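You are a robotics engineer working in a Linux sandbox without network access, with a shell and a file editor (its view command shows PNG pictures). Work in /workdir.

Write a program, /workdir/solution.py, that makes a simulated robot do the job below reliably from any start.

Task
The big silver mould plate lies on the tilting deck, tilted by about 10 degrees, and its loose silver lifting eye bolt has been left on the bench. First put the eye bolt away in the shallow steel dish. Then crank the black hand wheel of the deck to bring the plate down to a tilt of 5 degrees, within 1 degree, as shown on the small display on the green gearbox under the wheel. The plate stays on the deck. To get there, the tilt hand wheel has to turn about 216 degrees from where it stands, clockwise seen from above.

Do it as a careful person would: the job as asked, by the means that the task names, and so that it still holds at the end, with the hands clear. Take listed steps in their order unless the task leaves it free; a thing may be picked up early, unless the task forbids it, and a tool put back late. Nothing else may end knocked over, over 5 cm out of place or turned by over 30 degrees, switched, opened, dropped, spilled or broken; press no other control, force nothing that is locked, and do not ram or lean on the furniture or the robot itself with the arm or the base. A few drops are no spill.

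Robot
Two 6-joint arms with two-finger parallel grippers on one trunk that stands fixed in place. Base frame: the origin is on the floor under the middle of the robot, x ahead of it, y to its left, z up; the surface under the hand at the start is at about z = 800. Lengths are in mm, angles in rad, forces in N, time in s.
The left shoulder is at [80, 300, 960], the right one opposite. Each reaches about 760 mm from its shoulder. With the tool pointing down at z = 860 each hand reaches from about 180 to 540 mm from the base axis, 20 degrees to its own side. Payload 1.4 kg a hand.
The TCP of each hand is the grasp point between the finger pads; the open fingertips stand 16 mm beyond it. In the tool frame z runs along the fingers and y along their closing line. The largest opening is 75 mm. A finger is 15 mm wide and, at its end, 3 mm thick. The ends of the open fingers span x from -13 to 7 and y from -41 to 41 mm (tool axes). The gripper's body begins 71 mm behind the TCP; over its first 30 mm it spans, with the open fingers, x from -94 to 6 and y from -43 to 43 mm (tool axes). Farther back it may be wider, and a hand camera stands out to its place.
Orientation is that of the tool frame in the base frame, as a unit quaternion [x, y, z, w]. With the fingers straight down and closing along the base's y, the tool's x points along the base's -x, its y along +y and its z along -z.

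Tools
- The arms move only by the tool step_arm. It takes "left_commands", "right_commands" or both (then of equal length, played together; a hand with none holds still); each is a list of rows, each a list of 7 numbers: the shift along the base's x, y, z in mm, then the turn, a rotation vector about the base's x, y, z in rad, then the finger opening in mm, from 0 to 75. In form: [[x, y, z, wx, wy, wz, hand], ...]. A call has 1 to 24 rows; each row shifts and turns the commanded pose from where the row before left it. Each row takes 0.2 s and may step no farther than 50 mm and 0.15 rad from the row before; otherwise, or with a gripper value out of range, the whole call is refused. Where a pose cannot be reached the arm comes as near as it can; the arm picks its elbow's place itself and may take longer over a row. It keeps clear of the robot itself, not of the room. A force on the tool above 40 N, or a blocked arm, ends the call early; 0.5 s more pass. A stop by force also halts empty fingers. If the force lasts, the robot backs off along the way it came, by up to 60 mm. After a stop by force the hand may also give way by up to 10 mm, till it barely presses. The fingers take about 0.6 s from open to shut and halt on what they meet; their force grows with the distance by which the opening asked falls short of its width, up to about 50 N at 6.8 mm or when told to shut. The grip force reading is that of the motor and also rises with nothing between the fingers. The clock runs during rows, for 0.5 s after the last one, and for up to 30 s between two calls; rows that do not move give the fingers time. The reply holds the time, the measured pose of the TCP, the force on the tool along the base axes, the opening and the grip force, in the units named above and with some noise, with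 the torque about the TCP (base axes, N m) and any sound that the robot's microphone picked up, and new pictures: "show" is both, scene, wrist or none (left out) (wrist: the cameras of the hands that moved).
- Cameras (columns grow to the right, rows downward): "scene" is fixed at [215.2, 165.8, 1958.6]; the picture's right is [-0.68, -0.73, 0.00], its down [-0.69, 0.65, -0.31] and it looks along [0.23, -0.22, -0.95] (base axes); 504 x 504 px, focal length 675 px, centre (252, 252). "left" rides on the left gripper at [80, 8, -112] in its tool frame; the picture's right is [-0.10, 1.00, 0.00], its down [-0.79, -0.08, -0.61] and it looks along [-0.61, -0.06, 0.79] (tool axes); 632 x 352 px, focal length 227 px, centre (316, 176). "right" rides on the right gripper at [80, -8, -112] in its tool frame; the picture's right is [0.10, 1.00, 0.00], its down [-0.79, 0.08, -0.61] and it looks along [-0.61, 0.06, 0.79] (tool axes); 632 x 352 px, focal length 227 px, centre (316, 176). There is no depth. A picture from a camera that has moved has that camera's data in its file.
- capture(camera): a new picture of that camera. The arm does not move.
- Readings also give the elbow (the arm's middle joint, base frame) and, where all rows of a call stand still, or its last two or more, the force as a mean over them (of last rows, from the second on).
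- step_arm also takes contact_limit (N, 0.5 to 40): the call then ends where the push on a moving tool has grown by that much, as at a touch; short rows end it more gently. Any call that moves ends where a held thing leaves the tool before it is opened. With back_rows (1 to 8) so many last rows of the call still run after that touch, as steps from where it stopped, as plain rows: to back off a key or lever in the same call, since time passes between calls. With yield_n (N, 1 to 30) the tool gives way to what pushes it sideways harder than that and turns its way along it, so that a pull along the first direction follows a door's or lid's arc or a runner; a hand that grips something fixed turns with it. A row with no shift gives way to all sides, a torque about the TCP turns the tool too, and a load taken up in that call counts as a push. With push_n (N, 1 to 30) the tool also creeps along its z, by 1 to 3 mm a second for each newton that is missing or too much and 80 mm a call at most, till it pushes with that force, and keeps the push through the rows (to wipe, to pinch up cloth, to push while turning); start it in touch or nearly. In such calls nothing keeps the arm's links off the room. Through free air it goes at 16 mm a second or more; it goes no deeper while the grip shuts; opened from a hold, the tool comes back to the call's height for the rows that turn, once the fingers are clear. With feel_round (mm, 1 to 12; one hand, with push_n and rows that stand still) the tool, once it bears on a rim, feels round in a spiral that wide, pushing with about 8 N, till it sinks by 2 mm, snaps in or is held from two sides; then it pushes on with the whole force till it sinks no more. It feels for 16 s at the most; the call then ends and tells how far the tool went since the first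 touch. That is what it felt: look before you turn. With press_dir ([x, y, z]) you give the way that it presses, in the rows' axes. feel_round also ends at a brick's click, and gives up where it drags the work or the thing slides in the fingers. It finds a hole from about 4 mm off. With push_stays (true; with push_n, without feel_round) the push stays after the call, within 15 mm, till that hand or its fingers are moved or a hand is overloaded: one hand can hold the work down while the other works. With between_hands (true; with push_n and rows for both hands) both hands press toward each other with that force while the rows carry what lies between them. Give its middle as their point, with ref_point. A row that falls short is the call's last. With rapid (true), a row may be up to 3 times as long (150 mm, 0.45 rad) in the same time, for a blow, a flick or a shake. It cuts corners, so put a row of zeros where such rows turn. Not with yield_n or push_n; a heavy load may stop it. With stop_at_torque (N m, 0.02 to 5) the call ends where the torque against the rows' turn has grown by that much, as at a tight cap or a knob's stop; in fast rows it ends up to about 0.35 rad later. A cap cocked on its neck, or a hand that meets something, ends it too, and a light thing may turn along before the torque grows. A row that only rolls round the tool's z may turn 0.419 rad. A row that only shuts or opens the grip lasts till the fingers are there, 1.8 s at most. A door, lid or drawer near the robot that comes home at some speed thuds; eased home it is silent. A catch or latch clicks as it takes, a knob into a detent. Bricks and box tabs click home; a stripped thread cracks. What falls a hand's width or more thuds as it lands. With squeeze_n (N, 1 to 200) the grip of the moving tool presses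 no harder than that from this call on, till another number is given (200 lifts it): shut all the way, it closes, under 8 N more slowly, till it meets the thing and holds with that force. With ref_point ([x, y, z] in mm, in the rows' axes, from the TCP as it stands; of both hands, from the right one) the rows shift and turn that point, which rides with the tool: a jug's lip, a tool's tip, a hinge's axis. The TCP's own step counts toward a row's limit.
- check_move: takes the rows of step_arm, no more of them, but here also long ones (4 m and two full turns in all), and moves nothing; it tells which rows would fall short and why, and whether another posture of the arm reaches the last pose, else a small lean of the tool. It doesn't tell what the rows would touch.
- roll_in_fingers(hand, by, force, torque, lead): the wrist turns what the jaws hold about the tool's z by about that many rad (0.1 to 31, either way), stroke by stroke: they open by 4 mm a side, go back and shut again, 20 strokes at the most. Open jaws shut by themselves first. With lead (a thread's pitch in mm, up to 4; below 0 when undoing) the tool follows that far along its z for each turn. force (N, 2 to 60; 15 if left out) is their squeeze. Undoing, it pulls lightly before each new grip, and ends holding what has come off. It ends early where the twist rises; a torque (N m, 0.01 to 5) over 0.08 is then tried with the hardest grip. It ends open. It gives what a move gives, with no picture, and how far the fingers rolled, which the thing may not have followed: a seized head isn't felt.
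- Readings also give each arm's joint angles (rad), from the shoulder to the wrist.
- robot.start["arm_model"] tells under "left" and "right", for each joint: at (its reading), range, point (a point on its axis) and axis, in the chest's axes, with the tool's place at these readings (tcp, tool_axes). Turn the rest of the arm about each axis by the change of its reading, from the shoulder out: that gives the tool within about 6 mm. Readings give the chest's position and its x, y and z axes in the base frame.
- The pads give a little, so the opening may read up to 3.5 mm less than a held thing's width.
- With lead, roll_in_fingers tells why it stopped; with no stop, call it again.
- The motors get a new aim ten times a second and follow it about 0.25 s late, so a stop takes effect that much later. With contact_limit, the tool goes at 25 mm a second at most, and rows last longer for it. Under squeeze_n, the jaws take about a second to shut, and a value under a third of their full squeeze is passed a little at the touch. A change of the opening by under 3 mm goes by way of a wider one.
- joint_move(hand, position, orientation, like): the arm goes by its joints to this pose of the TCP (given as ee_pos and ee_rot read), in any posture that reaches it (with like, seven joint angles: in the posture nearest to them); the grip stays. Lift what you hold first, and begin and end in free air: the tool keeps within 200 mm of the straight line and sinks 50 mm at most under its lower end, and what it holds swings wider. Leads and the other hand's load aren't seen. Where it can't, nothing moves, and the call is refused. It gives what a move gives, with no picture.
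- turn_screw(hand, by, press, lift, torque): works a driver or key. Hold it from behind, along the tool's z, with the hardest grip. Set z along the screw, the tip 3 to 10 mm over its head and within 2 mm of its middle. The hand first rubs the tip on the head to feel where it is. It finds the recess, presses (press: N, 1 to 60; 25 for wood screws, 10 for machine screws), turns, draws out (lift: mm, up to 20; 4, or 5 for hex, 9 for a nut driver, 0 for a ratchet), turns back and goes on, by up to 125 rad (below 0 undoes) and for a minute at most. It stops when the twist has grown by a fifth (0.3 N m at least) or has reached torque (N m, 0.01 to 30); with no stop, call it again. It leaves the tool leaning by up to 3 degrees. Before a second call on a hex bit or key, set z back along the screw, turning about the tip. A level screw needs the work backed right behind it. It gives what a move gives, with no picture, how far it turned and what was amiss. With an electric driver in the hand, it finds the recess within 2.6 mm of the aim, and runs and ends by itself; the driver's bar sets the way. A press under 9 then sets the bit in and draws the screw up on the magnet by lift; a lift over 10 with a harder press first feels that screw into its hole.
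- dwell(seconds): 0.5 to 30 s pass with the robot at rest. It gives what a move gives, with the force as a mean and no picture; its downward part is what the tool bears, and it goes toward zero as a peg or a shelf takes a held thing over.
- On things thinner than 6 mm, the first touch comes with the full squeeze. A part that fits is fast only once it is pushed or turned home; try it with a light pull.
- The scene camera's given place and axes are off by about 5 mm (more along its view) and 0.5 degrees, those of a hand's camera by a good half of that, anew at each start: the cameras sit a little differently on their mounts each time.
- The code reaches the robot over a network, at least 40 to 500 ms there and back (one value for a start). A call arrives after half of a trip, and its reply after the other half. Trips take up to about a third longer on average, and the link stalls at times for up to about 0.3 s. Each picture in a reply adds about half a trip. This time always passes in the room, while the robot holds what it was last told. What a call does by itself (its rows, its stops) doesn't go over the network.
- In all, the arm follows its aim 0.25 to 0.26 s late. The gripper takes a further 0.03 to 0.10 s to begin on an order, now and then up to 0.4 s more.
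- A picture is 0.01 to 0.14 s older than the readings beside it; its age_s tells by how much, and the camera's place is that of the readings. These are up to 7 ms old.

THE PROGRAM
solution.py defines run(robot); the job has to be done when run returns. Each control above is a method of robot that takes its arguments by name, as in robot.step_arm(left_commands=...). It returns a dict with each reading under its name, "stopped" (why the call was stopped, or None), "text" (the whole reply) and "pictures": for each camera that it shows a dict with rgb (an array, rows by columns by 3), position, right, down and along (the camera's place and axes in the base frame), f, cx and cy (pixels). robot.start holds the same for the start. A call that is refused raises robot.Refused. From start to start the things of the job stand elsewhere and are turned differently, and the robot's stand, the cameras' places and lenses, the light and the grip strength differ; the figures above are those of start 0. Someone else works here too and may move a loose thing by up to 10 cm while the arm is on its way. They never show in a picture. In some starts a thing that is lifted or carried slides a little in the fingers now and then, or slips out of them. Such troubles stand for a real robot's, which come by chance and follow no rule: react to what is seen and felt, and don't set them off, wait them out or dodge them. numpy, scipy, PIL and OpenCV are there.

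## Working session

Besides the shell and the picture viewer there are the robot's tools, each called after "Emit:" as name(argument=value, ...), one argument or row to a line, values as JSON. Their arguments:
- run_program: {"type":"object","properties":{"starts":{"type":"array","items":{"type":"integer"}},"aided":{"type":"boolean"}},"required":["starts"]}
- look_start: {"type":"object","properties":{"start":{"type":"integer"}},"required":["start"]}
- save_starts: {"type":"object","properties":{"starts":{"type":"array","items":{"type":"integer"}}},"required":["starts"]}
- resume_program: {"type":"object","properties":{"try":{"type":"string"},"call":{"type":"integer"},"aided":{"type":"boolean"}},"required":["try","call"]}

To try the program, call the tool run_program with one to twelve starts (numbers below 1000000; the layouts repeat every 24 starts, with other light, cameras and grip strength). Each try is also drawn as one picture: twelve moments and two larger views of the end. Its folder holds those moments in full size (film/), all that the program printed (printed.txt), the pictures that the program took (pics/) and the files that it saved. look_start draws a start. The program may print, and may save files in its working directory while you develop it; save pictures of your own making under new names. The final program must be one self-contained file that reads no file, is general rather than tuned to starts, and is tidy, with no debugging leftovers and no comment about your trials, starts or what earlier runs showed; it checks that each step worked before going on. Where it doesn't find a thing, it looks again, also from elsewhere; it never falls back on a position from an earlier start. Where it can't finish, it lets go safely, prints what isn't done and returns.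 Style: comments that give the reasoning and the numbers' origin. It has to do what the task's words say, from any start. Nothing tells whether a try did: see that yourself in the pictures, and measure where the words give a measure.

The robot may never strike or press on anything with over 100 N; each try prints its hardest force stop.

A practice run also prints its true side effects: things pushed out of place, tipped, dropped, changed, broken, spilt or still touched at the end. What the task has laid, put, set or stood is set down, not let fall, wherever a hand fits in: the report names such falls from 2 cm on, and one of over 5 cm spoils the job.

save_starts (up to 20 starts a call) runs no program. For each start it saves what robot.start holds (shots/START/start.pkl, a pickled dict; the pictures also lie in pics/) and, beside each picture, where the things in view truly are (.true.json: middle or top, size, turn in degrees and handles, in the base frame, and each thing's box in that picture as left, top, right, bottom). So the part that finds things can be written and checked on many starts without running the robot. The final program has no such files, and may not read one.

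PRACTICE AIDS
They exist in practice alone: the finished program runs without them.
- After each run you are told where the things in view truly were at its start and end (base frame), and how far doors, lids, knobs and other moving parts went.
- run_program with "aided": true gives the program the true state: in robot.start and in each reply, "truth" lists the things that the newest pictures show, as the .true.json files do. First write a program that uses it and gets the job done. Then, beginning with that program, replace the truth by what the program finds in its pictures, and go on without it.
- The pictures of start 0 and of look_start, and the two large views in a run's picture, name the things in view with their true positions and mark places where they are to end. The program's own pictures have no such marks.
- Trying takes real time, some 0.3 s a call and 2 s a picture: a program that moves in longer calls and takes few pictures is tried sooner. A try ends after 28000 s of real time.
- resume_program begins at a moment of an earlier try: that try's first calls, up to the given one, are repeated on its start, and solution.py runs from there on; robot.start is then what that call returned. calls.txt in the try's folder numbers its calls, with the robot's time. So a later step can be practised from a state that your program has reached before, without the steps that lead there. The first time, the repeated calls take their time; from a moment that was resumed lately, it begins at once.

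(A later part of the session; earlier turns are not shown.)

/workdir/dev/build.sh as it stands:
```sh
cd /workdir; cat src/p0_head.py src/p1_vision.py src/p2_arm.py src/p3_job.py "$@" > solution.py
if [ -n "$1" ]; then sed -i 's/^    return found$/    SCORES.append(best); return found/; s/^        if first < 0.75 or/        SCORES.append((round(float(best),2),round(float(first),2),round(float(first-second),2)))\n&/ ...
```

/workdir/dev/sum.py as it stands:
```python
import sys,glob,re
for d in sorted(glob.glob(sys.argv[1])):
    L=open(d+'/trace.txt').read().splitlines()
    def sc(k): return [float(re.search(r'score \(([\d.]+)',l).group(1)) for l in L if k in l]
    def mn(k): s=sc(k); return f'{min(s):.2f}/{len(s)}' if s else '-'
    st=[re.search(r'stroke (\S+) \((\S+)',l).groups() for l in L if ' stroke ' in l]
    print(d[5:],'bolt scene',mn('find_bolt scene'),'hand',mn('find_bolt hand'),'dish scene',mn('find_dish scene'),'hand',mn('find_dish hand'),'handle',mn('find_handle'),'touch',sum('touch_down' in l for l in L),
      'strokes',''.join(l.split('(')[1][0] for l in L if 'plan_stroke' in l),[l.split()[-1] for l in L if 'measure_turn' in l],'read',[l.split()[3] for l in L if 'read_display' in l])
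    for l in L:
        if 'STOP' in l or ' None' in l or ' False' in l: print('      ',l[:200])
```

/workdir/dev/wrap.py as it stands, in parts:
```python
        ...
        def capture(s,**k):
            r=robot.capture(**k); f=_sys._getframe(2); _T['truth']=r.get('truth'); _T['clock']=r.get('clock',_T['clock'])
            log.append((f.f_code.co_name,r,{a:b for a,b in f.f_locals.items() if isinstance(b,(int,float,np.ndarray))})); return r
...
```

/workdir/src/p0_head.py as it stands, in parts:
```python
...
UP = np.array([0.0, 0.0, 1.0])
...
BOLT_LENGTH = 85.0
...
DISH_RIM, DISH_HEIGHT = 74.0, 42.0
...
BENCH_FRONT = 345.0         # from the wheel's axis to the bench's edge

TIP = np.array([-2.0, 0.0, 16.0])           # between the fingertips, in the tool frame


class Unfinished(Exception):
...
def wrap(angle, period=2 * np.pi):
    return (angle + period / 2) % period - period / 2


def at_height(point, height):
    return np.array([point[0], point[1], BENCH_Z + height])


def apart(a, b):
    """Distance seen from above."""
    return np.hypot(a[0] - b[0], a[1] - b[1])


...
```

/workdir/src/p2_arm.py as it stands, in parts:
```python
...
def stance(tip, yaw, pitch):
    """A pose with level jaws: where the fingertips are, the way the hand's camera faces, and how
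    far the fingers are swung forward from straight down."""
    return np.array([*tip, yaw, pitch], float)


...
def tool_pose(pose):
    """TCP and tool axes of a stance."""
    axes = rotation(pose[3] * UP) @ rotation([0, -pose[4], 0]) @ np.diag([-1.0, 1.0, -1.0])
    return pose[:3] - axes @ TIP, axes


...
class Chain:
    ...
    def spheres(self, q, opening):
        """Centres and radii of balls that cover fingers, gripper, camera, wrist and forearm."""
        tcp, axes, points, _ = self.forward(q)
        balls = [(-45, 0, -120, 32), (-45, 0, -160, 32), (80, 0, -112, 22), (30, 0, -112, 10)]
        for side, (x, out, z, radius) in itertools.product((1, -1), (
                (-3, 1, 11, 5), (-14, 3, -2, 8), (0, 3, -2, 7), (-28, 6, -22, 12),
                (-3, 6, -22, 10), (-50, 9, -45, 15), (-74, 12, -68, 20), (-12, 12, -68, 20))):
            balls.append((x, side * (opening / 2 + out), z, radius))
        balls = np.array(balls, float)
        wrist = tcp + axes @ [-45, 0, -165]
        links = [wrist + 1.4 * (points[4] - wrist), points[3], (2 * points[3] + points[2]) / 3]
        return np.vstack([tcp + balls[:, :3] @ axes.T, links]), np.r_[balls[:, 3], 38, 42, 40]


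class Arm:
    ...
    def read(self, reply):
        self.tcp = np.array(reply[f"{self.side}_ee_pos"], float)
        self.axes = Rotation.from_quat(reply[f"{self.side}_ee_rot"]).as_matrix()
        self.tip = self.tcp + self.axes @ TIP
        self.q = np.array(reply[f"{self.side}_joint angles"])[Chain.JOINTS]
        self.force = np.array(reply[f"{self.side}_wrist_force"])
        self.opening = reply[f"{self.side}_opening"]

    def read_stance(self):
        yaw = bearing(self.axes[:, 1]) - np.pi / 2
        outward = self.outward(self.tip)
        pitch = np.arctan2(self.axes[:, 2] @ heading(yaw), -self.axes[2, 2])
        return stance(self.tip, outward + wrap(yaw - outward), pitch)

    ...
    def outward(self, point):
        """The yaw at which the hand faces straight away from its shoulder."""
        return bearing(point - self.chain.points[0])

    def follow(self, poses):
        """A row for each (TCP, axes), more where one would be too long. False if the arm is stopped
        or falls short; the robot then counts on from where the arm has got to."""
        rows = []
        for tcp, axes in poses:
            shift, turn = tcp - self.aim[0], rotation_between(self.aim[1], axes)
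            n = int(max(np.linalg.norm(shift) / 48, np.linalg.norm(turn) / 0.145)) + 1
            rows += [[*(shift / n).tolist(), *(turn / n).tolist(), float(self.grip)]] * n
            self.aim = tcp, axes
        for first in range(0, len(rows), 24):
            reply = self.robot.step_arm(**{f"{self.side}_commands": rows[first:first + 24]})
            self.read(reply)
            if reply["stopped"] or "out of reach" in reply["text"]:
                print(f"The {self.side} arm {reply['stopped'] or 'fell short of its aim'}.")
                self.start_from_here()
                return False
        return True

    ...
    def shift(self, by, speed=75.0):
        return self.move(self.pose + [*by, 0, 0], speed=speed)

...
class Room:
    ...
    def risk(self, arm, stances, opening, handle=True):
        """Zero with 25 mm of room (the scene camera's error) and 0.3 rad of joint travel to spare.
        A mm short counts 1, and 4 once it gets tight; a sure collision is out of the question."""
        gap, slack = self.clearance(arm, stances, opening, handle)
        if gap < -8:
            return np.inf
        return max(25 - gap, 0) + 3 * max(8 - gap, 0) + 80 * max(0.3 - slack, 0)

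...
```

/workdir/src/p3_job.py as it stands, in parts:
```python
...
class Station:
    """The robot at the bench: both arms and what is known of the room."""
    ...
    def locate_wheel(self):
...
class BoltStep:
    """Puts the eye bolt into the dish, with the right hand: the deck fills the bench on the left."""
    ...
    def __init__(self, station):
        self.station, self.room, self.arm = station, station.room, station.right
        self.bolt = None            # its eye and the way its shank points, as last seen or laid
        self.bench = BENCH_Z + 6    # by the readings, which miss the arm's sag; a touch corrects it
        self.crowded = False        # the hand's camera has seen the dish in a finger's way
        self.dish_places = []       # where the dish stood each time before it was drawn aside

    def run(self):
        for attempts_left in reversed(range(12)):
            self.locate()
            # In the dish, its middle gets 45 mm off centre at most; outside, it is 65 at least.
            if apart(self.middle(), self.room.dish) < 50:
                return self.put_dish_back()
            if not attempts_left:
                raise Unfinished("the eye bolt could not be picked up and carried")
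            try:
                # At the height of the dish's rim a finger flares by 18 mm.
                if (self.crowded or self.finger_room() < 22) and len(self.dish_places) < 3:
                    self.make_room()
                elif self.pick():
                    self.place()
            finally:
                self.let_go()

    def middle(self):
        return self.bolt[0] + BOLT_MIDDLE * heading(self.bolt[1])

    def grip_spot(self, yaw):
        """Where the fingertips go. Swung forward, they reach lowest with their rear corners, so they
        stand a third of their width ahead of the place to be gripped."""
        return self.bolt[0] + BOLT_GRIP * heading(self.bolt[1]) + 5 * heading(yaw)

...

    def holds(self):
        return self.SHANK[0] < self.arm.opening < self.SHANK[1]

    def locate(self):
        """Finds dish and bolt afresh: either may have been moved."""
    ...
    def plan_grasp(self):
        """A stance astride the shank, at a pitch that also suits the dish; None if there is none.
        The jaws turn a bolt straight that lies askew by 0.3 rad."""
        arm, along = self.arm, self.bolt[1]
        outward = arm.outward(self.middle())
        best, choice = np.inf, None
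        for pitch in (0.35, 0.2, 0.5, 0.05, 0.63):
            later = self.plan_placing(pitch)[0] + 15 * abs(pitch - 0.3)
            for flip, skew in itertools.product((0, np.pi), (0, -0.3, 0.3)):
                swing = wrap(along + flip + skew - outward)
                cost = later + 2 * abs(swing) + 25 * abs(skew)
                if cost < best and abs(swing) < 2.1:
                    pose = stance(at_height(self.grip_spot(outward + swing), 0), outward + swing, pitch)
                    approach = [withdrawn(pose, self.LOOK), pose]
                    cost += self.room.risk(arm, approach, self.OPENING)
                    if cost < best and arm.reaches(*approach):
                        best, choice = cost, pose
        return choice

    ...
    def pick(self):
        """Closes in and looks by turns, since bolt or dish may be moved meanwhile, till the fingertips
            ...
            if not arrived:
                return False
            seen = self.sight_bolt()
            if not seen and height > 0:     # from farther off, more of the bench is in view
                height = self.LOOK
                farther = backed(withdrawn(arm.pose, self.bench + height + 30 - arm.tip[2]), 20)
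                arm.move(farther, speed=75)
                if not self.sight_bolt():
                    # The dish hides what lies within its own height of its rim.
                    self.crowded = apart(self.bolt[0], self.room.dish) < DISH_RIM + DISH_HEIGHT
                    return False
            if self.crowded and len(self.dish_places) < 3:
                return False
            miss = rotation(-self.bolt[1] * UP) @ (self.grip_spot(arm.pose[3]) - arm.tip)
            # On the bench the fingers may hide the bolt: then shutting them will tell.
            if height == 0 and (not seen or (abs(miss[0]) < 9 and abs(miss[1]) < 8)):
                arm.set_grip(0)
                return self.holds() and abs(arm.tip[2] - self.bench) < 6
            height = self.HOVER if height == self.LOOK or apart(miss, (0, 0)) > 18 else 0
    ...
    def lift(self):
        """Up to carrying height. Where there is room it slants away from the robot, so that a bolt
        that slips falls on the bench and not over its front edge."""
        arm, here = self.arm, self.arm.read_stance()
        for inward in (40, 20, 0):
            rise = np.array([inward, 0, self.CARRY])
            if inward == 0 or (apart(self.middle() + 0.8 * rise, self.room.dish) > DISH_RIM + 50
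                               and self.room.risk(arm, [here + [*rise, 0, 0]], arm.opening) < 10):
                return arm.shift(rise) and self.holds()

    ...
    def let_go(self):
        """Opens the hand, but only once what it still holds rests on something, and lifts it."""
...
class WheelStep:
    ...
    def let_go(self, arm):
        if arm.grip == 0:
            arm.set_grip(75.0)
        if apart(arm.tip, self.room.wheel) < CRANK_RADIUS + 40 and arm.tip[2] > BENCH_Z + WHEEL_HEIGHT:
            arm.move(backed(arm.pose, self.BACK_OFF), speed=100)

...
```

Emit:
run_program(
  starts=[36,37,38,39,40,41,42,43,44,45,46,47],
  aided=true,
)

```text
start 36: the program ran to its end; ended at 161 s after 105 calls; force stops 0; side effects: none; picture: runs/037_start36/film.png
truly, at the start (base frame, mm): eye bolt middle [286.0, -110.0, 804.0], turned -169.0 degrees; steel parts dish middle [455.0, -107.0, 821.0], turned 103.0 degrees; tilt hand wheel middle [596.0, 5.0, 1021.0], turned to 455.7 degrees (shut 0.0, open 2160.0)
truly, at the end (base frame, mm): eye bolt middle [468.0, -105.0, 818.0], turned -175.0 degrees; steel parts dish middle [455.0, -107.0, 821.0], turned 103.0 degrees; tilt hand wheel middle [600.0, 24.0, 1021.0], turned to 237.8 degrees (shut 0.0, open 2160.0)
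truly, parts that move: tilt hand wheel turns from 0 (shut) to 2160 (open) degrees: 455.7 at the start, 237.8 to 455.7 on the way, 237.8 at the end
The eye bolt lies in the dish.
The display shows 5.0 degrees.

start 37: the program ran to its end; ended at 152 s after 108 calls; force stops 0; side effects: none; picture: runs/037_start37/film.png
truly, at the start (base frame, mm): eye bolt middle [354.0, -190.0, 804.0], turned -119.0 degrees; steel parts dish middle [520.0, -290.0, 821.0], turned -133.0 degrees; tilt hand wheel middle [596.0, 5.0, 1021.0], turned to 455.7 degrees (shut 0.0, open 2160.0)
truly, at the end (base frame, mm): eye bolt middle [527.0, -294.0, 818.0], turned -135.0 degrees; steel parts dish middle [520.0, -290.0, 821.0], turned -133.0 degrees; tilt hand wheel middle [600.0, 24.0, 1021.0], turned to 237.7 degrees (shut 0.0, open 2160.0)
truly, parts that move: tilt hand wheel turns from 0 (shut) to 2160 (open) degrees: 455.7 at the start, 237.7 to 455.7 on the way, 237.7 at the end
The eye bolt lies in the dish.
The display shows 5.0 degrees.

start 38: the program ran to its end; ended at 179 s after 120 calls; force stops 0; side effects: none; picture: runs/037_start38/film.png
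truly, at the start (base frame, mm): eye bolt middle [280.0, 60.0, 804.0], turned -81.0 degrees; steel parts dish middle [549.0, -151.0, 821.0], turned 120.0 degrees; tilt hand wheel middle [596.0, 105.0, 1021.0], turned to 455.7 degrees (shut 0.0, open 2160.0)
truly, at the end (base frame, mm): eye bolt middle [546.0, -149.0, 818.0], turned -117.0 degrees; steel parts dish middle [549.0, -151.0, 821.0], turned 120.0 degrees; tilt hand wheel middle [600.0, 124.0, 1021.0], turned to 242.2 degrees (shut 0.0, open 2160.0)
truly, parts that move: tilt hand wheel turns from 0 (shut) to 2160 (open) degrees: 455.7 at the start, 242.2 to 455.7 on the way, 242.2 at the end
The eye bolt lies in the dish.
The left arm fell short of its aim.
The left arm fell short of its aim.
The left arm fell short of its aim.
The left arm fell short of its aim.
The left arm fell short of its aim.
The display shows 5.0 degrees.

start 39: the program ran to its end; ended at 134 s after 96 calls; force stops 0; side effects: none; picture: runs/037_start39/film.png
truly, at the start (base frame, mm): eye bolt middle [265.0, -78.0, 804.0], turned -17.0 degrees; steel parts dish middle [490.0, -159.0, 821.0], turned -29.0 degrees; tilt hand wheel middle [546.0, 5.0, 1021.0], turned to 455.7 degrees (shut 0.0, open 2160.0); tilting deck middle [769.0, 480.0, 889.0], turned to 9.5 degrees (shut 0.0, open 45.0); mould plate middle [775.0, 484.0, 993.0], turned -90.0 degrees
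truly, at the end (base frame, mm): eye bolt middle [489.0, -160.0, 818.0], turned -6.0 degrees; steel parts dish middle [490.0, -159.0, 821.0], turned -29.0 degrees; tilt hand wheel middle [550.0, 24.0, 1021.0], turned to 240.9 degrees (shut 0.0, open 2160.0)
truly, parts that move: tilt hand wheel turns from 0 (shut) to 2160 (open) degrees: 455.7 at the start, 240.9 to 455.7 on the way, 240.9 at the end; tilting deck turns from 0 (shut) to 45 (open) degrees: 9.5 at the start, 9.5 to 9.5 on the way, 9.5 at the end
The eye bolt lies in the dish.
The display shows 5.0 degrees.

start 40: the program ran to its end; ended at 294 s after 232 calls; force stops 0; side effects: none; picture: runs/037_start40/film.png
truly, at the start (base frame, mm): eye bolt middle [301.0, -89.0, 804.0], turned 113.0 degrees; steel parts dish middle [460.0, -197.0, 821.0], turned -25.0 degrees; tilt hand wheel middle [596.0, 5.0, 1021.0], turned to 455.7 degrees (shut 0.0, open 2160.0)
truly, at the end (base frame, mm): eye bolt middle [463.0, -200.0, 818.0], turned 83.0 degrees; steel parts dish middle [460.0, -197.0, 821.0], turned -25.0 degrees; tilt hand wheel middle [599.0, 24.0, 1021.0], turned to 247.1 degrees (shut 0.0, open 2160.0)
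truly, parts that move: tilt hand wheel turns from 0 (shut) to 2160 (open) degrees: 455.7 at the start, 247.1 to 455.7 on the way, 247.1 at the end
The eye bolt lies in the dish.
The display shows 5.1 degrees.

start 41: the program ran to its end; ended at 133 s after 102 calls; force stops 0; side effects: none; picture: runs/037_start41/film.png
truly, at the start (base frame, mm): eye bolt middle [385.0, 49.0, 804.0], turned -64.0 degrees; steel parts dish middle [399.0, -129.0, 821.0], turned -107.0 degrees; tilt hand wheel middle [596.0, 105.0, 1021.0], turned to 455.7 degrees (shut 0.0, open 2160.0)
truly, at the end (base frame, mm): eye bolt middle [359.0, -197.0, 818.0], turned -93.0 degrees; steel parts dish middle [354.0, -202.0, 821.0], turned -106.0 degrees; tilt hand wheel middle [600.0, 124.0, 1021.0], turned to 238.6 degrees (shut 0.0, open 2160.0)
truly, parts that move: tilt hand wheel turns from 0 (shut) to 2160 (open) degrees: 455.7 at the start, 238.6 to 455.7 on the way, 238.6 at the end
The eye bolt lies in the dish.
The left arm fell short of its aim.
The left arm fell short of its aim.
The display shows 5.0 degrees.

start 42: the program ran to its end; ended at 135 s after 95 calls; force stops 0; side effects: none; picture: runs/037_start42/film.png
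truly, at the start (base frame, mm): eye bolt middle [382.0, -160.0, 804.0], turned 142.0 degrees; steel parts dish middle [547.0, -115.0, 821.0], turned -170.0 degrees; tilt hand wheel middle [546.0, 5.0, 1021.0], turned to 455.7 degrees (shut 0.0, open 2160.0); tilting deck middle [769.0, 480.0, 889.0], turned to 9.5 degrees (shut 0.0, open 45.0); mould plate middle [775.0, 484.0, 993.0], turned -90.0 degrees
truly, at the end (base frame, mm): eye bolt middle [539.0, -125.0, 818.0], turned -159.0 degrees; steel parts dish middle [547.0, -115.0, 821.0], turned -170.0 degrees; tilt hand wheel middle [550.0, 24.0, 1021.0], turned to 241.1 degrees (shut 0.0, open 2160.0)
truly, parts that move: tilt hand wheel turns from 0 (shut) to 2160 (open) degrees: 455.7 at the start, 241.1 to 455.7 on the way, 241.1 at the end; tilting deck turns from 0 (shut) to 45 (open) degrees: 9.5 at the start, 9.5 to 9.5 on the way, 9.5 at the end
The eye bolt lies in the dish.
The display shows 5.0 degrees.

start 43: the program ran to its end; ended at 161 s after 101 calls; force stops 0; side effects: none; picture: runs/037_start43/film.png
truly, at the start (base frame, mm): eye bolt middle [340.0, -47.0, 804.0], turned -4.0 degrees; steel parts dish middle [380.0, -219.0, 821.0], turned -18.0 degrees; tilt hand wheel middle [596.0, 5.0, 1021.0], turned to 455.7 degrees (shut 0.0, open 2160.0)
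truly, at the end (base frame, mm): eye bolt middle [384.0, -216.0, 818.0], turned -8.0 degrees; steel parts dish middle [380.0, -219.0, 821.0], turned -18.0 degrees; tilt hand wheel middle [600.0, 24.0, 1021.0], turned to 239.1 degrees (shut 0.0, open 2160.0)
truly, parts that move: tilt hand wheel turns from 0 (shut) to 2160 (open) degrees: 455.7 at the start, 239.1 to 455.7 on the way, 239.1 at the end
The eye bolt lies in the dish.
The display shows 5.0 degrees.

start 44: the program ran to its end; ended at 175 s after 104 calls; force stops 0; side effects: none; picture: runs/037_start44/film.png
truly, at the start (base frame, mm): eye bolt middle [281.0, -106.0, 804.0], turned 118.0 degrees; steel parts dish middle [429.0, -69.0, 821.0], turned -161.0 degrees; tilt hand wheel middle [596.0, 5.0, 1021.0], turned to 455.7 degrees (shut 0.0, open 2160.0)
truly, at the end (base frame, mm): eye bolt middle [407.0, 18.0, 818.0], turned 87.0 degrees; steel parts dish middle [403.0, 26.0, 821.0], turned -158.0 degrees; tilt hand wheel middle [600.0, 24.0, 1021.0], turned to 243.3 degrees (shut 0.0, open 2160.0)
truly, parts that move: tilt hand wheel turns from 0 (shut) to 2160 (open) degrees: 455.7 at the start, 243.3 to 455.7 on the way, 243.3 at the end
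The eye bolt lies in the dish.
The display shows 5.1 degrees.

start 45: the program ran to its end; ended at 139 s after 93 calls; force stops 0; side effects: none; picture: runs/037_start45/film.png
truly, at the start (base frame, mm): eye bolt middle [353.0, 28.0, 804.0], turned -156.0 degrees; steel parts dish middle [362.0, -132.0, 821.0], turned -50.0 degrees; tilt hand wheel middle [546.0, 105.0, 1021.0], turned to 455.7 degrees (shut 0.0, open 2160.0)
truly, at the end (base frame, mm): eye bolt middle [355.0, -139.0, 818.0], turned -150.0 degrees; steel parts dish middle [362.0, -132.0, 821.0], turned -50.0 degrees; tilt hand wheel middle [550.0, 124.0, 1021.0], turned to 242.9 degrees (shut 0.0, open 2160.0)
truly, parts that move: tilt hand wheel turns from 0 (shut) to 2160 (open) degrees: 455.7 at the start, 242.9 to 455.7 on the way, 242.9 at the end
The eye bolt lies in the dish.
The left arm fell short of its aim.
The left arm fell short of its aim.
The display shows 5.1 degrees.

start 46: the program ran to its end; ended at 154 s after 107 calls; force stops 0; side effects: none; picture: runs/037_start46/film.png
truly, at the start (base frame, mm): eye bolt middle [340.0, -45.0, 804.0], turned -140.0 degrees; steel parts dish middle [548.0, -304.0, 821.0], turned 81.0 degrees; tilt hand wheel middle [646.0, 5.0, 1021.0], turned to 455.7 degrees (shut 0.0, open 2160.0)
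truly, at the end (base frame, mm): eye bolt middle [548.0, -300.0, 818.0], turned -113.0 degrees; steel parts dish middle [548.0, -304.0, 821.0], turned 81.0 degrees; tilt hand wheel middle [650.0, 24.0, 1021.0], turned to 241.9 degrees (shut 0.0, open 2160.0)
truly, parts that move: tilt hand wheel turns from 0 (shut) to 2160 (open) degrees: 455.7 at the start, 241.9 to 455.7 on the way, 241.9 at the end
The eye bolt lies in the dish.
The display shows 5.0 degrees.

start 47: the program ran to its end; ended at 142 s after 101 calls; force stops 0; side effects: none; picture: runs/037_start47/film.png
truly, at the start (base frame, mm): eye bolt middle [330.0, -16.0, 804.0], turned -118.0 degrees; steel parts dish middle [522.0, -225.0, 821.0], turned 142.0 degrees; tilt hand wheel middle [546.0, 105.0, 1021.0], turned to 455.7 degrees (shut 0.0, open 2160.0)
truly, at the end (base frame, mm): eye bolt middle [525.0, -233.0, 818.0], turned -129.0 degrees; steel parts dish middle [522.0, -225.0, 821.0], turned 142.0 degrees; tilt hand wheel middle [550.0, 124.0, 1021.0], turned to 239.6 degrees (shut 0.0, open 2160.0)
truly, parts that move: tilt hand wheel turns from 0 (shut) to 2160 (open) degrees: 455.7 at the start, 239.6 to 455.7 on the way, 239.6 at the end
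The eye bolt lies in the dish.
The display shows 5.0 degrees.
```

```bash
cd /workdir && grep "SHORT\|STOP" runs/037_*/trace.txt | cut -c10-290; python3 dev/sum.py 'runs/037*' | grep -v "find_dish hand None\|SHORT" | cut -c1-200; echo; grep -v find_ runs/037_start38/trace.txt | cut -c1-170;  echo; grep -v "find_dish hand" runs/037_start40/trace.txt | cut -c1-170
```

```text
start38/trace.txt:  78.5 SHORT left ['move', 'shift', 'settle', 'take_handle'] ['left hand out of reach, approached as far as the arm can: row 1 (row 1: the arm is stretched; short by 3.0 mm and 0.0 rad)']
start38/trace.txt: 101.4 SHORT left ['set_grip', 'let_go', 'crank', 'run'] ["left hand out of reach, approached as far as the arm can: row 1 (row 1: the arm can't take that pose from this posture; short by 0.0 mm and 0.052 rad)"]
start38/trace.txt: 128.3 SHORT left ['set_grip', 'let_go', 'crank', 'run'] ["left hand out of reach, approached as far as the arm can: row 1 (row 1: the arm can't take that pose from this posture; short by 0.0 mm and 0.052 rad)"]
start38/trace.txt: 148.8 SHORT left ['set_grip', 'let_go', 'crank', 'run'] ["left hand out of reach, approached as far as the arm can: row 1 (row 1: the arm can't take that pose from this posture; short by 0.0 mm and 0.07 rad)"]
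start38/trace.txt: 170.1 SHORT left ['set_grip', 'let_go', 'crank', 'run'] ["left hand out of reach, approached as far as the arm can: row 1 (row 1: the arm can't take that pose from this posture; short by 0.0 mm and 0.07 rad)"]
start41/trace.txt:  80.0 SHORT left ['set_grip', 'let_go', 'crank', 'run'] ["left hand out of reach, approached as far as the arm can: row 1 (row 1: the arm can't take that pose from this posture; short by 0.0 mm and 0.07 rad)"]
start41/trace.txt: 102.9 SHORT left ['set_grip', 'let_go', 'crank', 'run'] ["left hand out of reach, approached as far as the arm can: row 1 (row 1: the arm can't take that pose from this posture; short by 0.0 mm and 0.087 rad)"]
start45/trace.txt:  84.5 SHORT left ['set_grip', 'let_go', 'crank', 'run'] ["left hand out of reach, approached as far as the arm can: row 1 (row 1: the arm can't take that pose from this posture; short by 0.0 mm and 0.052 rad)"]
start45/trace.txt: 107.7 SHORT left ['set_grip', 'let_go', 'crank', 'run'] ["left hand out of reach, approached as far as the arm can: row 1 (row 1: the arm can't take that pose from this posture; short by 0.0 mm and 0.07 rad)"]
037_start36 bolt scene 0.75/3 hand 0.57/3 dish scene 0.54/3 hand 0.35/5 handle 0.93/8 touch 2 strokes llll ['-1.23', '-1.14', '-1.08', '-0.33'] read ['9.50', '5.00']
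037_start37 bolt scene 0.73/3 hand 0.70/3 dish scene 0.58/3 hand 0.35/5 handle 0.95/8 touch 2 strokes llll ['-1.26', '-1.15', '-1.06', '-0.29'] read ['9.50', '5.00']
037_start38 bolt scene 0.72/3 hand 0.79/4 dish scene 0.58/3 hand 0.35/6 handle 0.92/10 touch 2 strokes lllll ['-0.00', '-1.04', '-1.14', '-0.62', '-0.92'] read ['9.50', '5.00']
         78.5 take_handle None 75.10
037_start39 bolt scene 0.68/3 hand 0.92/3 dish scene 0.58/3 hand 0.35/5 handle 0.94/6 touch 2 strokes llr ['-1.40', '-0.99', '-1.31'] read ['9.50', '5.00']
037_start40 bolt scene 0.76/10 hand 0.52/23 dish scene 0.61/10 hand 0.35/25 handle 0.94/6 touch 7 strokes lll ['-1.27', '-1.15', '-1.20'] read ['9.50', '5.10']
         23.2 lift False ([329.3 -72.6 850.7] 0.00)
         49.4 lift False ([351.4 -63.5 854. ] 0.00)
         78.7 carry False ([ 476.1 -182.3  859.5    1.4    0.3] [400.1 -93.4 862.3] 0.20)
        106.8 lift False ([416.3 -58.5 855.2] 0.10)
        133.4 lift False ([446.3 -44.8 854.6] 0.00)
        147.2     find_bolt hand None score (0.52) true ((438.00 -55.00 804.00) 105.00)
        149.4     find_bolt hand None score (0.52) true ((438.00 -55.00 804.00) 105.00)
        149.4 pick False (35.70 [ 466.4 -123.7  893.5])
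        160.8     find_bolt hand None score (0.52) true ((438.00 -55.00 804.00) 105.00)
        163.0     find_bolt hand None score (0.52) true ((438.00 -55.00 804.00) 105.00)
        163.0 pick False (35.70 [ 465.8 -122.6  894.1])
037_start41 bolt scene 0.86/3 hand 0.57/3 dish scene 0.58/3 hand 0.35/6 handle 0.95/6 touch 2 strokes lll ['-1.42', '-1.19', '-1.13'] read ['9.50', '5.00']
037_start42 bolt scene 0.85/3 hand 0.79/3 dish scene 0.62/3 hand 0.35/4 handle 0.95/6 touch 2 strokes llr ['-1.47', '-1.01', '-1.28'] read ['9.50', '5.00']
037_start43 bolt scene 0.79/3 hand 0.92/3 dish scene 0.55/3 hand 0.35/5 handle 0.95/8 touch 2 strokes llll ['-1.37', '-1.07', '-1.13', '-0.18'] read ['9.50', '5.00']
037_start44 bolt scene 0.79/3 hand 0.79/3 dish scene 0.60/4 hand 0.27/6 handle 0.96/6 touch 2 strokes lll ['-1.26', '-1.17', '-1.23'] read ['9.50', '5.10']
037_start45 bolt scene 0.69/3 hand 0.76/3 dish scene 0.64/3 hand 0.35/6 handle 0.95/6 touch 2 strokes lll ['-1.48', '-1.16', '-1.07'] read ['9.50', '5.10']
037_start46 bolt scene 0.79/3 hand 0.60/5 dish scene 0.67/3 hand 0.35/6 handle 0.94/8 touch 2 strokes rrll ['-1.27', '-1.19', '-1.03', '-0.25'] read ['9.50', '5.00']
037_start47 bolt scene 0.76/3 hand 0.63/5 dish scene 0.60/3 hand 0.35/7 handle 0.95/6 touch 2 strokes lll ['-1.45', '-1.12', '-1.18'] read ['9.50', '5.00']

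   3.4 plan_grasp [267.3  64.5 800.    1.7   0.3] 
   9.8 plan_grasp [299.2  12.4 800.    1.9   0.3] 
  24.3 touch_down True ([304.1   3.1 805.7] [2.6 1.5 4.9])
  27.2 pick True (6.50 [300.5   2.1 805.4])
  28.9 lift True ([341.2   1.9 853.5] 6.50)
  36.1 carry True ([ 539.8 -144.2  860.7    1.1    0.3] [ 537.8 -144.   862. ] 6.50)
  37.7 carry True ([ 542.6 -153.6  860.7    1.1    0.3] [ 541.7 -153.7  860.4] 6.50)
  52.2 touch_down True ([ 544.1 -152.8  818.1] [-2.9 -0.1  2.3])
  63.5     read_display hand 9.50 score ((0.86 0.89 0.15) (0.86 0.89 0.12)) true (455.70)
  63.5 plan_stroke (left [ 610.3   77.7 1055.9    0.3    1.1] -1.45) 
  78.5 SHORT left ['move', 'shift', 'settle', 'take_handle'] ['left hand out of reach, approached as far as the arm can: row 1 (row 1: the arm is stretched; short by 3.0 
  78.5 take_handle None 75.10
  79.8 measure_turn -0.00 
  79.8 plan_stroke (left [ 611.3   72.2 1055.9    0.     1.1] -1.16) 
  93.8 take_handle [ 600.3   47.4 1103.8] 21.20
  99.2 stroke -1.02 (-1.16 8.00 [-5.1  1.4  1.5])
 101.4 SHORT left ['set_grip', 'let_go', 'crank', 'run'] ["left hand out of reach, approached as far as the arm can: row 1 (row 1: the arm can't take that pose from this 
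 102.9 measure_turn -1.04 
 102.9 plan_stroke (left [ 555.   96. 1053.    0.    1.] -1.15) 
 120.7 take_handle [ 547.8   72.  1101.4] 20.90
 126.4 stroke -1.13 (-1.15 8.00 [3.6 1.2 8.9])
 128.3 SHORT left ['set_grip', 'let_go', 'crank', 'run'] ["left hand out of reach, approached as far as the arm can: row 1 (row 1: the arm can't take that pose from this 
 129.8 measure_turn -1.14 
 129.8 plan_stroke (left [ 553.3  157.1 1058.8   -0.1    1.3] -0.58) 
 143.0 take_handle [ 541.2  137.4 1109.1] 20.40
 147.1 stroke -0.60 (-0.58 8.00 [-1.7  1.1  5.5])
 148.8 SHORT left ['set_grip', 'let_go', 'crank', 'run'] ["left hand out of reach, approached as far as the arm can: row 1 (row 1: the arm can't take that pose from this 
 150.2 measure_turn -0.62 
 150.2 plan_stroke (left [ 577.3  186.4 1053.     0.1    1. ] -0.97) 
 163.6 take_handle [ 573.1  162.6 1102.7] 20.00
 168.4 stroke -0.97 (-0.97 8.00 [ 6.  -0.4 10. ])
 170.1 SHORT left ['set_grip', 'let_go', 'crank', 'run'] ["left hand out of reach, approached as far as the arm can: row 1 (row 1: the arm can't take that pose from this 
 171.4 measure_turn -0.92 
 175.2     read_display hand 5.00 score ((0.85 0.91 0.12) (0.85 0.96 0.21)) true (242.20)

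   3.2     find_wheel scene ([ 607.   13. 1028.] [ 612.5  -47.  1087. ]) score () true (455.70)
   3.2     find_dish scene [ 472.5 -206.5  800. ] score (0.61) true ((460.00 -197.00 821.00))
   3.2     find_bolt scene ([ 321. -118.  805.] 1.99) score (0.76) true ((301.00 -89.00 804.00) 113.00)
   3.2 plan_grasp [302.3 -76.  800.    2.    0.3] 
   9.3     find_bolt hand ([ 309.9 -112.8  811. ] 1.95) score (0.92) true ((301.00 -89.00 804.00) 113.00)
  12.3     find_bolt hand ([ 310.4 -113.9  811. ] 1.99) score (0.94) true ((301.00 -89.00 804.00) 113.00)
  19.5 touch_down True ([292.  -71.2 804. ] [-0.6 -0.8  7. ])
  19.5     find_bolt hand ([ 311.  -114.2  809. ] 1.99) score (0.93) true ((301.00 -89.00 804.00) 113.00)
  21.6 pick True (6.50 [288.5 -72.4 803.9])
  23.2 lift False ([329.3 -72.6 850.7] 0.00)
  30.3     find_dish scene [ 472.5 -206.5  800. ] score (0.61) true ((460.00 -197.00 821.00))
  30.3     find_bolt scene ([ 343. -111.  805.] 1.92) score (0.91) true ((324.00 -82.00 804.00) 110.00)
  30.3 plan_grasp [327.3 -67.8 800.    1.9   0.3] 
  36.0     find_bolt hand ([ 330.9 -104.6  809. ] 1.92) score (0.96) true ((324.00 -82.00 804.00) 110.00)
  39.0     find_bolt hand ([ 330.1 -106.5  809. ] 1.92) score (0.92) true ((324.00 -82.00 804.00) 110.00)
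  45.5 touch_down True ([313.9 -61.4 804.4] [-0.1 -0.2  3.5])
  45.5     find_bolt hand ([ 331.9 -108.4  809.4] 1.92) score (0.95) true ((324.00 -82.00 804.00) 110.00)
  47.8 pick True (6.20 [312.5 -61.6 804.2])
  49.4 lift False ([351.4 -63.5 854. ] 0.00)
  56.7     find_dish scene [ 472.5 -206.5  800. ] score (0.61) true ((460.00 -197.00 821.00))
  56.7     find_bolt scene ([359. -95. 805.] 2.02) score (0.94) true ((338.00 -67.00 804.00) 115.00)
  56.7 plan_grasp [338.8 -53.7 800.    2.    0.3] 
  62.5     find_bolt hand ([346.8 -89.3 809.4] 2.02) score (0.91) true ((338.00 -67.00 804.00) 115.00)
  65.4     find_bolt hand ([346.7 -90.5 809.4] 1.99) score (0.95) true ((338.00 -67.00 804.00) 115.00)
  71.8 touch_down True ([327.3 -47.5 804.5] [-0.9 -0.5  4.3])
  71.8     find_bolt hand ([349.3 -93.5 809.5] 2.02) score (0.92) true ((338.00 -67.00 804.00) 115.00)
  74.1 pick True (6.50 [324.7 -48.6 804.2])
  75.7 lift True ([364.5 -49.1 851.8] 6.50)
  78.7 carry False ([ 476.1 -182.3  859.5    1.4    0.3] [400.1 -93.4 862.3] 0.20)
  85.3     find_dish scene [ 472.5 -206.5  800. ] score (0.61) true ((460.00 -197.00 821.00))
  85.3     find_bolt scene ([ 404. -106.  805.] 1.85) score (0.84) true ((386.00 -77.00 804.00) 106.00)
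  85.3 plan_grasp [391.3 -61.8 800.    1.9   0.3] 
  90.8     find_bolt hand ([ 392.2 -100.6  809.5] 1.85) score (0.92) true ((386.00 -77.00 804.00) 106.00)
  95.3     find_bolt hand ([ 392.  -103.   809.5] 1.85) score (0.94) true ((386.00 -77.00 804.00) 106.00)
 102.6 touch_down True ([380.2 -58.2 804.5] [-0.2  0.6  3.8])
 102.6     find_bolt hand ([ 393.2 -105.2  809.5] 1.85) score (0.88) true ((386.00 -77.00 804.00) 106.00)
 105.2 pick True (6.40 [377.3 -58.4 804.1])
 106.8 lift False ([416.3 -58.5 855.2] 0.10)
 114.2     find_dish scene [ 472.5 -206.5  800. ] score (0.61) true ((460.00 -197.00 821.00))
 114.2     find_bolt scene ([433. -94. 805.] 1.82) score (0.97) true ((416.00 -64.00 804.00) 103.00)
 114.2 plan_grasp [421.9 -49.4 800.    1.8   0.3] 
 119.6     find_bolt hand ([420.4 -88.  809.5] 1.82) score (0.92) true ((416.00 -64.00 804.00) 103.00)
 122.6     find_bolt hand ([420.3 -89.9 809.5] 1.82) score (0.97) true ((416.00 -64.00 804.00) 103.00)
 129.7 touch_down True ([408.5 -45.  804.5] [1.8 1.5 3.5])
 129.7     find_bolt hand ([421.5 -92.  809.5] 1.78) score (0.90) true ((416.00 -64.00 804.00) 103.00)
 131.8 pick True (6.30 [405.6 -45.7 804. ])
 133.4 lift False ([446.3 -44.8 854.6] 0.00)
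 140.9     find_dish scene [ 472.5 -206.5  800. ] score (0.61) true ((460.00 -197.00 821.00))
 140.9     find_bolt scene ([456. -84. 805.] 1.85) score (0.96) true ((438.00 -55.00 804.00) 105.00)
 140.9 plan_grasp [443.3 -39.8 800.    1.9   0.6] 
 147.2     find_bolt hand None score (0.52) true ((438.00 -55.00 804.00) 105.00)
 149.4     find_bolt hand None score (0.52) true ((438.00 -55.00 804.00) 105.00)
 149.4 pick False (35.70 [ 466.4 -123.7  893.5])
 154.6     find_dish scene [ 472.5 -206.5  800. ] score (0.61) true ((460.00 -197.00 821.00))
 154.6     find_bolt scene ([456. -84. 805.] 1.85) score (0.96) true ((438.00 -55.00 804.00) 105.00)
 154.6 plan_grasp [443.3 -39.8 800.    1.9   0.6] 
 160.8     find_bolt hand None score (0.52) true ((438.00 -55.00 804.00) 105.00)
 163.0     find_bolt hand None score (0.52) true ((438.00 -55.00 804.00) 105.00)
 163.0 pick False (35.70 [ 465.8 -122.6  894.1])
 168.1     find_dish scene [ 472.5 -206.5  800. ] score (0.62) true ((460.00 -197.00 821.00))
 168.1     find_bolt scene ([456. -84. 805.] 1.85) score (0.96) true ((438.00 -55.00 804.00) 105.00)
 168.1 plan_grasp [443.3 -39.8 800.    1.9   0.6] 
 174.3     find_bolt hand ([436.8 -58.1 809.5] 1.82) score (0.53) true ((438.00 -55.00 804.00) 105.00)
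 174.3 plan_grasp [425.6 -13.5 800.    1.8   0.2] 
 176.7     find_bolt hand ([442.9 -79.6 809.5] 1.82) score (0.98) true ((438.00 -55.00 804.00) 105.00)
 179.4     find_bolt hand ([443.4 -81.8 809.5] 1.82) score (1.00) true ((438.00 -55.00 804.00) 105.00)
 186.8 touch_down True ([433.2 -36.  803.2] [1.6 0.8 3.6])
 186.8     find_bolt hand ([444.2 -81.  808.2] 1.85) score (0.94) true ((438.00 -55.00 804.00) 105.00)
 189.0 pick True (6.90 [430.8 -37.1 802.8])
 190.4 lift True ([429.1 -39.2 838.3] 6.90)
 195.7 carry True ([ 475.4 -187.4  858.2    1.4    0.2] [ 473.6 -185.3  859.4] 6.90)
 196.9 carry True ([ 463.5 -179.7  858.2    1.4    0.2] [ 461.6 -182.4  858.2] 6.90)
 211.5 touch_down True ([ 464.7 -180.6  815.4] [0.  0.1 2.7])
 218.1     find_dish scene [ 472.5 -208.   800. ] score (0.61) true ((460.00 -197.00 821.00))
 218.1     find_bolt scene ([ 473. -240.  805.] 1.47) score (0.97) true ((463.00 -200.00 818.00) 83.00)
 218.1     find_wheel scene ([ 607.   13. 1028.] [ 612.5  -47.  1087. ]) score () true (455.70)
 222.9     read_display hand 9.50 score ((0.85 0.93 0.18) (0.85 0.92 0.15)) true (455.70)
 222.9 plan_stroke (left [ 632.5  -46.  1058.8    0.     1.3] -1.30) 
 227.6     find_handle hand [ 606.6  -50.8 1096.2] score (0.96) true 
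 231.4     find_handle hand [ 602.2  -46.1 1095. ] score (0.94) true 
 235.7 take_handle [ 602.2  -46.1 1095. ] 21.20
 241.4 stroke -1.22 (-1.30 8.00 [ 0.2 -0.3  0.4])
 244.5     find_wheel scene ([ 607.   13. 1028.] [ 550.   -10.5 1087. ]) score () true (381.70)
 244.5 measure_turn -1.27 
 244.5 plan_stroke (left [ 571.2   -6.1 1058.8    0.2    1.3] -1.18) 
 249.7     find_handle hand [ 540.3  -12.8 1092.9] score (0.95) true 
 252.7     find_handle hand [ 539.8   -9.3 1092.2] score (0.94) true 
 257.2 take_handle [ 539.8   -9.3 1092.2] 21.00
 262.6 stroke -1.16 (-1.18 8.00 [-5.7  0.3 -3.6])
 266.0     find_wheel scene ([ 607.   13. 1028.] [ 562.5   55.5 1087. ]) score () true (315.40)
 266.0 measure_turn -1.15 
 266.0 plan_stroke (left [ 581.7   60.  1055.9    0.3    1.1] -1.20) 
 270.9     find_handle hand [ 558.1   52.3 1091.8] score (0.96) true 
 273.7     find_handle hand [ 557.2   55.7 1091.8] score (0.95) true 
 278.2 take_handle [ 557.2   55.7 1091.8] 20.50
 283.5 stroke -1.24 (-1.20 8.00 [-15.    2.3  -6.2])
 286.9     find_wheel scene ([ 607.   13. 1028.] [ 630.   69. 1087.]) score () true (247.10)
 286.9 measure_turn -1.20 
 289.9     read_display hand 5.10 score ((0.82 0.90 0.09) (0.82 0.94 0.35)) true (247.10)
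 294.2     find_dish scene [ 472.5 -206.5  800. ] score (0.61) true ((460.00 -197.00 821.00))
 294.2     find_bolt scene ([ 473. -240.  805.] 1.47) score (0.97) true ((463.00 -200.00 818.00) 83.00)
```

```bash
cd /workdir && python3 - <<'E'
import pickle,numpy as np,glob
from PIL import Image
L=pickle.load(open('runs/037_start40/log.pkl','rb'))
ims=[]
for n,r,loc in L[1:]:
    if 'right' in r['pictures'] and 146<r['clock']<177:
        print(n,r['clock']); ims.append(r['pictures']['right']['rgb'])
Image.fromarray(np.vstack([np.hstack([ims[0],ims[1]]),np.hstack([ims[4],ims[5]])])).save('view/s40.png')
for d in sorted(glob.glob('runs/03[67]_*')):
    L=pickle.load(open(d+'/log.pkl','rb'))
    g=[(r.get('right_grip_force'),r.get('right_opening')) for n,r,loc in L[1:] if n=='dish_below']
    print(d,g[:2],sum('lift False' in l or 'carry False' in l for l in open(d+'/trace.txt')))
E
```

```text
Traceback (most recent call last):
  File "<stdin>", line 6, in <module>
KeyError: 'clock'
```

View /workdir/view/s40.png

```text
The path /workdir/view/s40.png does not exist. Please provide a valid path.
```

```bash
cd /workdir && python3 - <<'E'
import pickle,numpy as np,glob
from PIL import Image
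L=pickle.load(open('runs/037_start40/log.pkl','rb'))
print(L[3][1].keys())
sb=[r['pictures']['right']['rgb'] for n,r,loc in L[1:] if n=='sight_bolt']
print(len(sb))
ims=sb[15:21]
Image.fromarray(np.vstack([np.hstack([ims[0],ims[1]]),np.hstack([ims[4],ims[5]])])).save('view/s40.png')
E
ls runs/037_start40 | head -20; sed -n 20,30p runs/037_start40/calls.txt | cut -c1-200
```

```text
dict_keys(['stopped', 'text', 'taken', 'truth', 'pictures'])
23
calls.txt
film
film.png
log.pkl
pics
printed.txt
solution.py
steps.pkl
trace.txt
20 21.6 s step_arm
21 23.2 s step_arm
22 24.6 s step_arm
23 25.6 s step_arm
24 30.3 s step_arm
25 30.5 s capture
26 31.5 s check_move
27 36.0 s step_arm
28 36.1 s capture
29 38.2 s step_arm
30 39.0 s step_arm
```

View /workdir/view/s40.png

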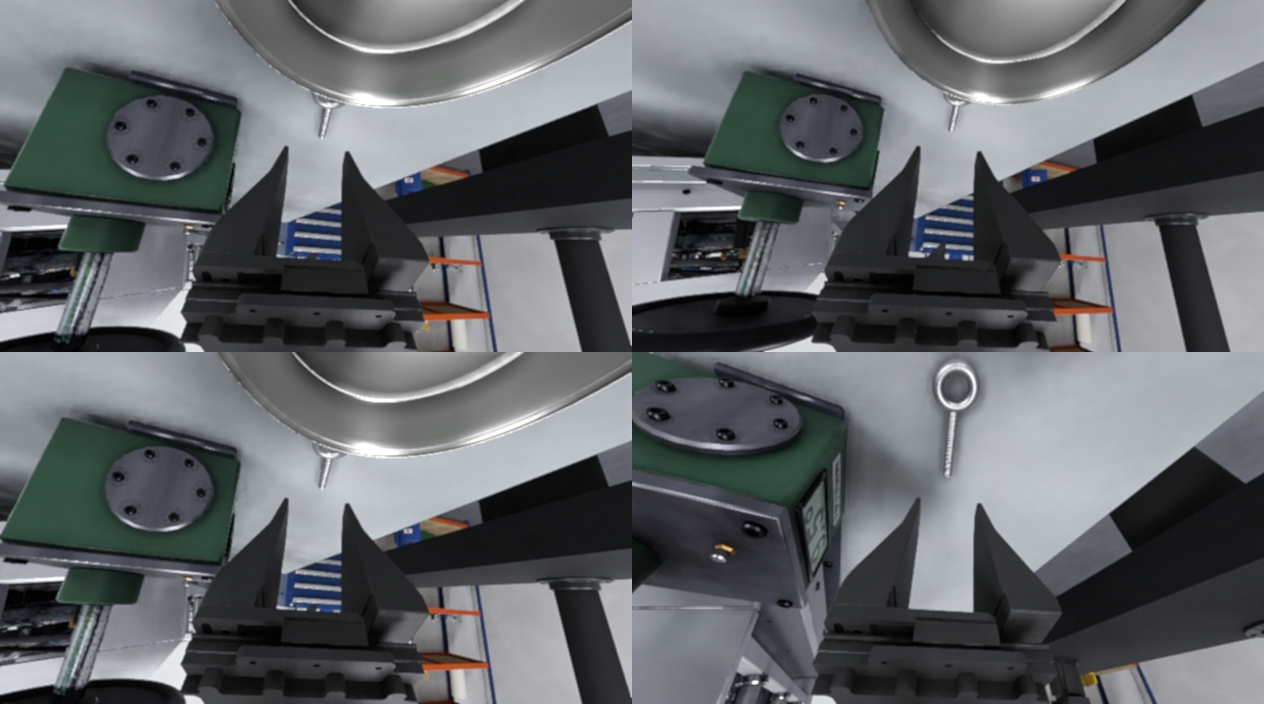

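```bash
cd /workdir && python3 - <<'E'
p='src/p3_job.py'; s=open(p).read()
def rep(a,b):
    global s
    assert s.count(a)==1,(s.count(a),a); s=s.replace(a,b)
rep("""                    # The dish hides what lies within its own height of its rim.
                    self.crowded = apart(self.bolt[0], self.room.dish) < DISH_RIM + DISH_HEIGHT
""","""                    self.crowded = self.dish_hides_eye(arm.pose)
""")
rep("""    def holds(self):""",'''    def dish_hides_eye(self, pose):
        """Whether the line of sight from the hand's camera passes the rim by less than the eye's
        radius and a centimetre."""
        tcp, axes = tool_pose(pose)
        sight = tcp + axes @ CAMERA - self.bolt[0]
        return apart(self.bolt[0] + sight * DISH_HEIGHT / sight[2], self.room.dish) < DISH_RIM + 26

    def holds(self):''')
rep("""                    cost += self.room.risk(arm, approach, self.OPENING)
""","""                    cost += self.room.risk(arm, approach, self.OPENING)
                    cost += 30 * self.dish_hides_eye(approach[0])
""")
rep("reversed(range(12))","reversed(range(16))")
rep('''        """Up to carrying height. Where there is room it slants away from the robot, so that a bolt
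        that slips falls on the bench and not over its front edge."""
        arm, here = self.arm, self.arm.read_stance()
        for inward in (40, 20, 0):
''','''        """Up to carrying height. Within a bolt's length of the bench's front edge it slants inward,
        if there is room, so that a bolt that slips falls on the bench."""
        arm, here = self.arm, self.arm.read_stance()
        near_edge = self.middle()[0] < self.room.wheel[0] - BENCH_FRONT + BOLT_LENGTH
        for inward in (40, 20, 0) if near_edge else (0,):
''')
rep("# the hand's camera has seen the dish in a finger's way","# the dish has been in the way of a finger or of the hand's camera")
open(p,'w').write(s)
p='src/p0_head.py'; s=open(p).read()
rep("""in the tool frame
""","""in the tool frame
CAMERA = np.array([80.0, 0.0, -112.0])      # the hand's camera, likewise
""")
open(p,'w').write(s)
p='src/p2_arm.py'; s=open(p).read()
rep("(80, 0, -112, 22)","(*CAMERA, 22)")
rep("""            if reply["stopped"] or "out of reach" in reply["text"]:
                print(f"The {self.side} arm {reply['stopped'] or 'fell short of its aim'}.")
""","""            if reply["stopped"]:
                print(f"The {self.side} arm {reply['stopped']}.")
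            if reply["stopped"] or "out of reach" in reply["text"]:
""")
open(p,'w').write(s)
E
cat > dev/y1.py <<'E'
# how does the bolt sit in the fingers while it is lifted?
def run(robot):
    st=Station(robot); b=BoltStep(st); st.locate_wheel(); arm=st.right
    def T():
        t=[t for t in robot.capture(camera='right')['truth'] if t['name']=='eye bolt']
        return (np.array(t[0]['centre']),t[0]['tilt']) if t else (np.full(3,np.nan),None)
    for pitch in (0.35,0.05,0.35,0.05):
        b.locate()
        def plan():
            along=b.bolt[1]; out=arm.outward(b.middle())
            sw=min((wrap(along+f-out) for f in (0,np.pi)),key=abs)
            return stance(at_height(b.grip_spot(out+sw),0),out+sw,pitch)
        b.plan_grasp=plan
        ok=b.pick()
        r=robot.dwell(seconds=0.5)
        print('pitch',pitch,'picked',ok,'opening',arm.opening,'force',r['right_grip_force'],'tip',arm.tip,T())
        if ok:
            for k in range(5):
                arm.shift(11*UP); c,tilt=T()
                print(f'   tip z {arm.tip[2]:.1f} bolt-tip {c-arm.tip} tilt {tilt} opening {arm.opening}')
                if not b.holds(): break
            else:
                for d in (40,-40):
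                    arm.shift([d,0,0],speed=120); c,tilt=T()
                    print(f'   side  {arm.tip[2]:.1f} bolt-tip {c-arm.tip} tilt {tilt} opening {arm.opening}')
                    if not b.holds(): break
        b.let_go()
E
sh dev/build.sh dev/y1.py dev/wrap.py && python3 -c "import ast;ast.parse(open('solution.py').read())"
```

```text
(no output)
```

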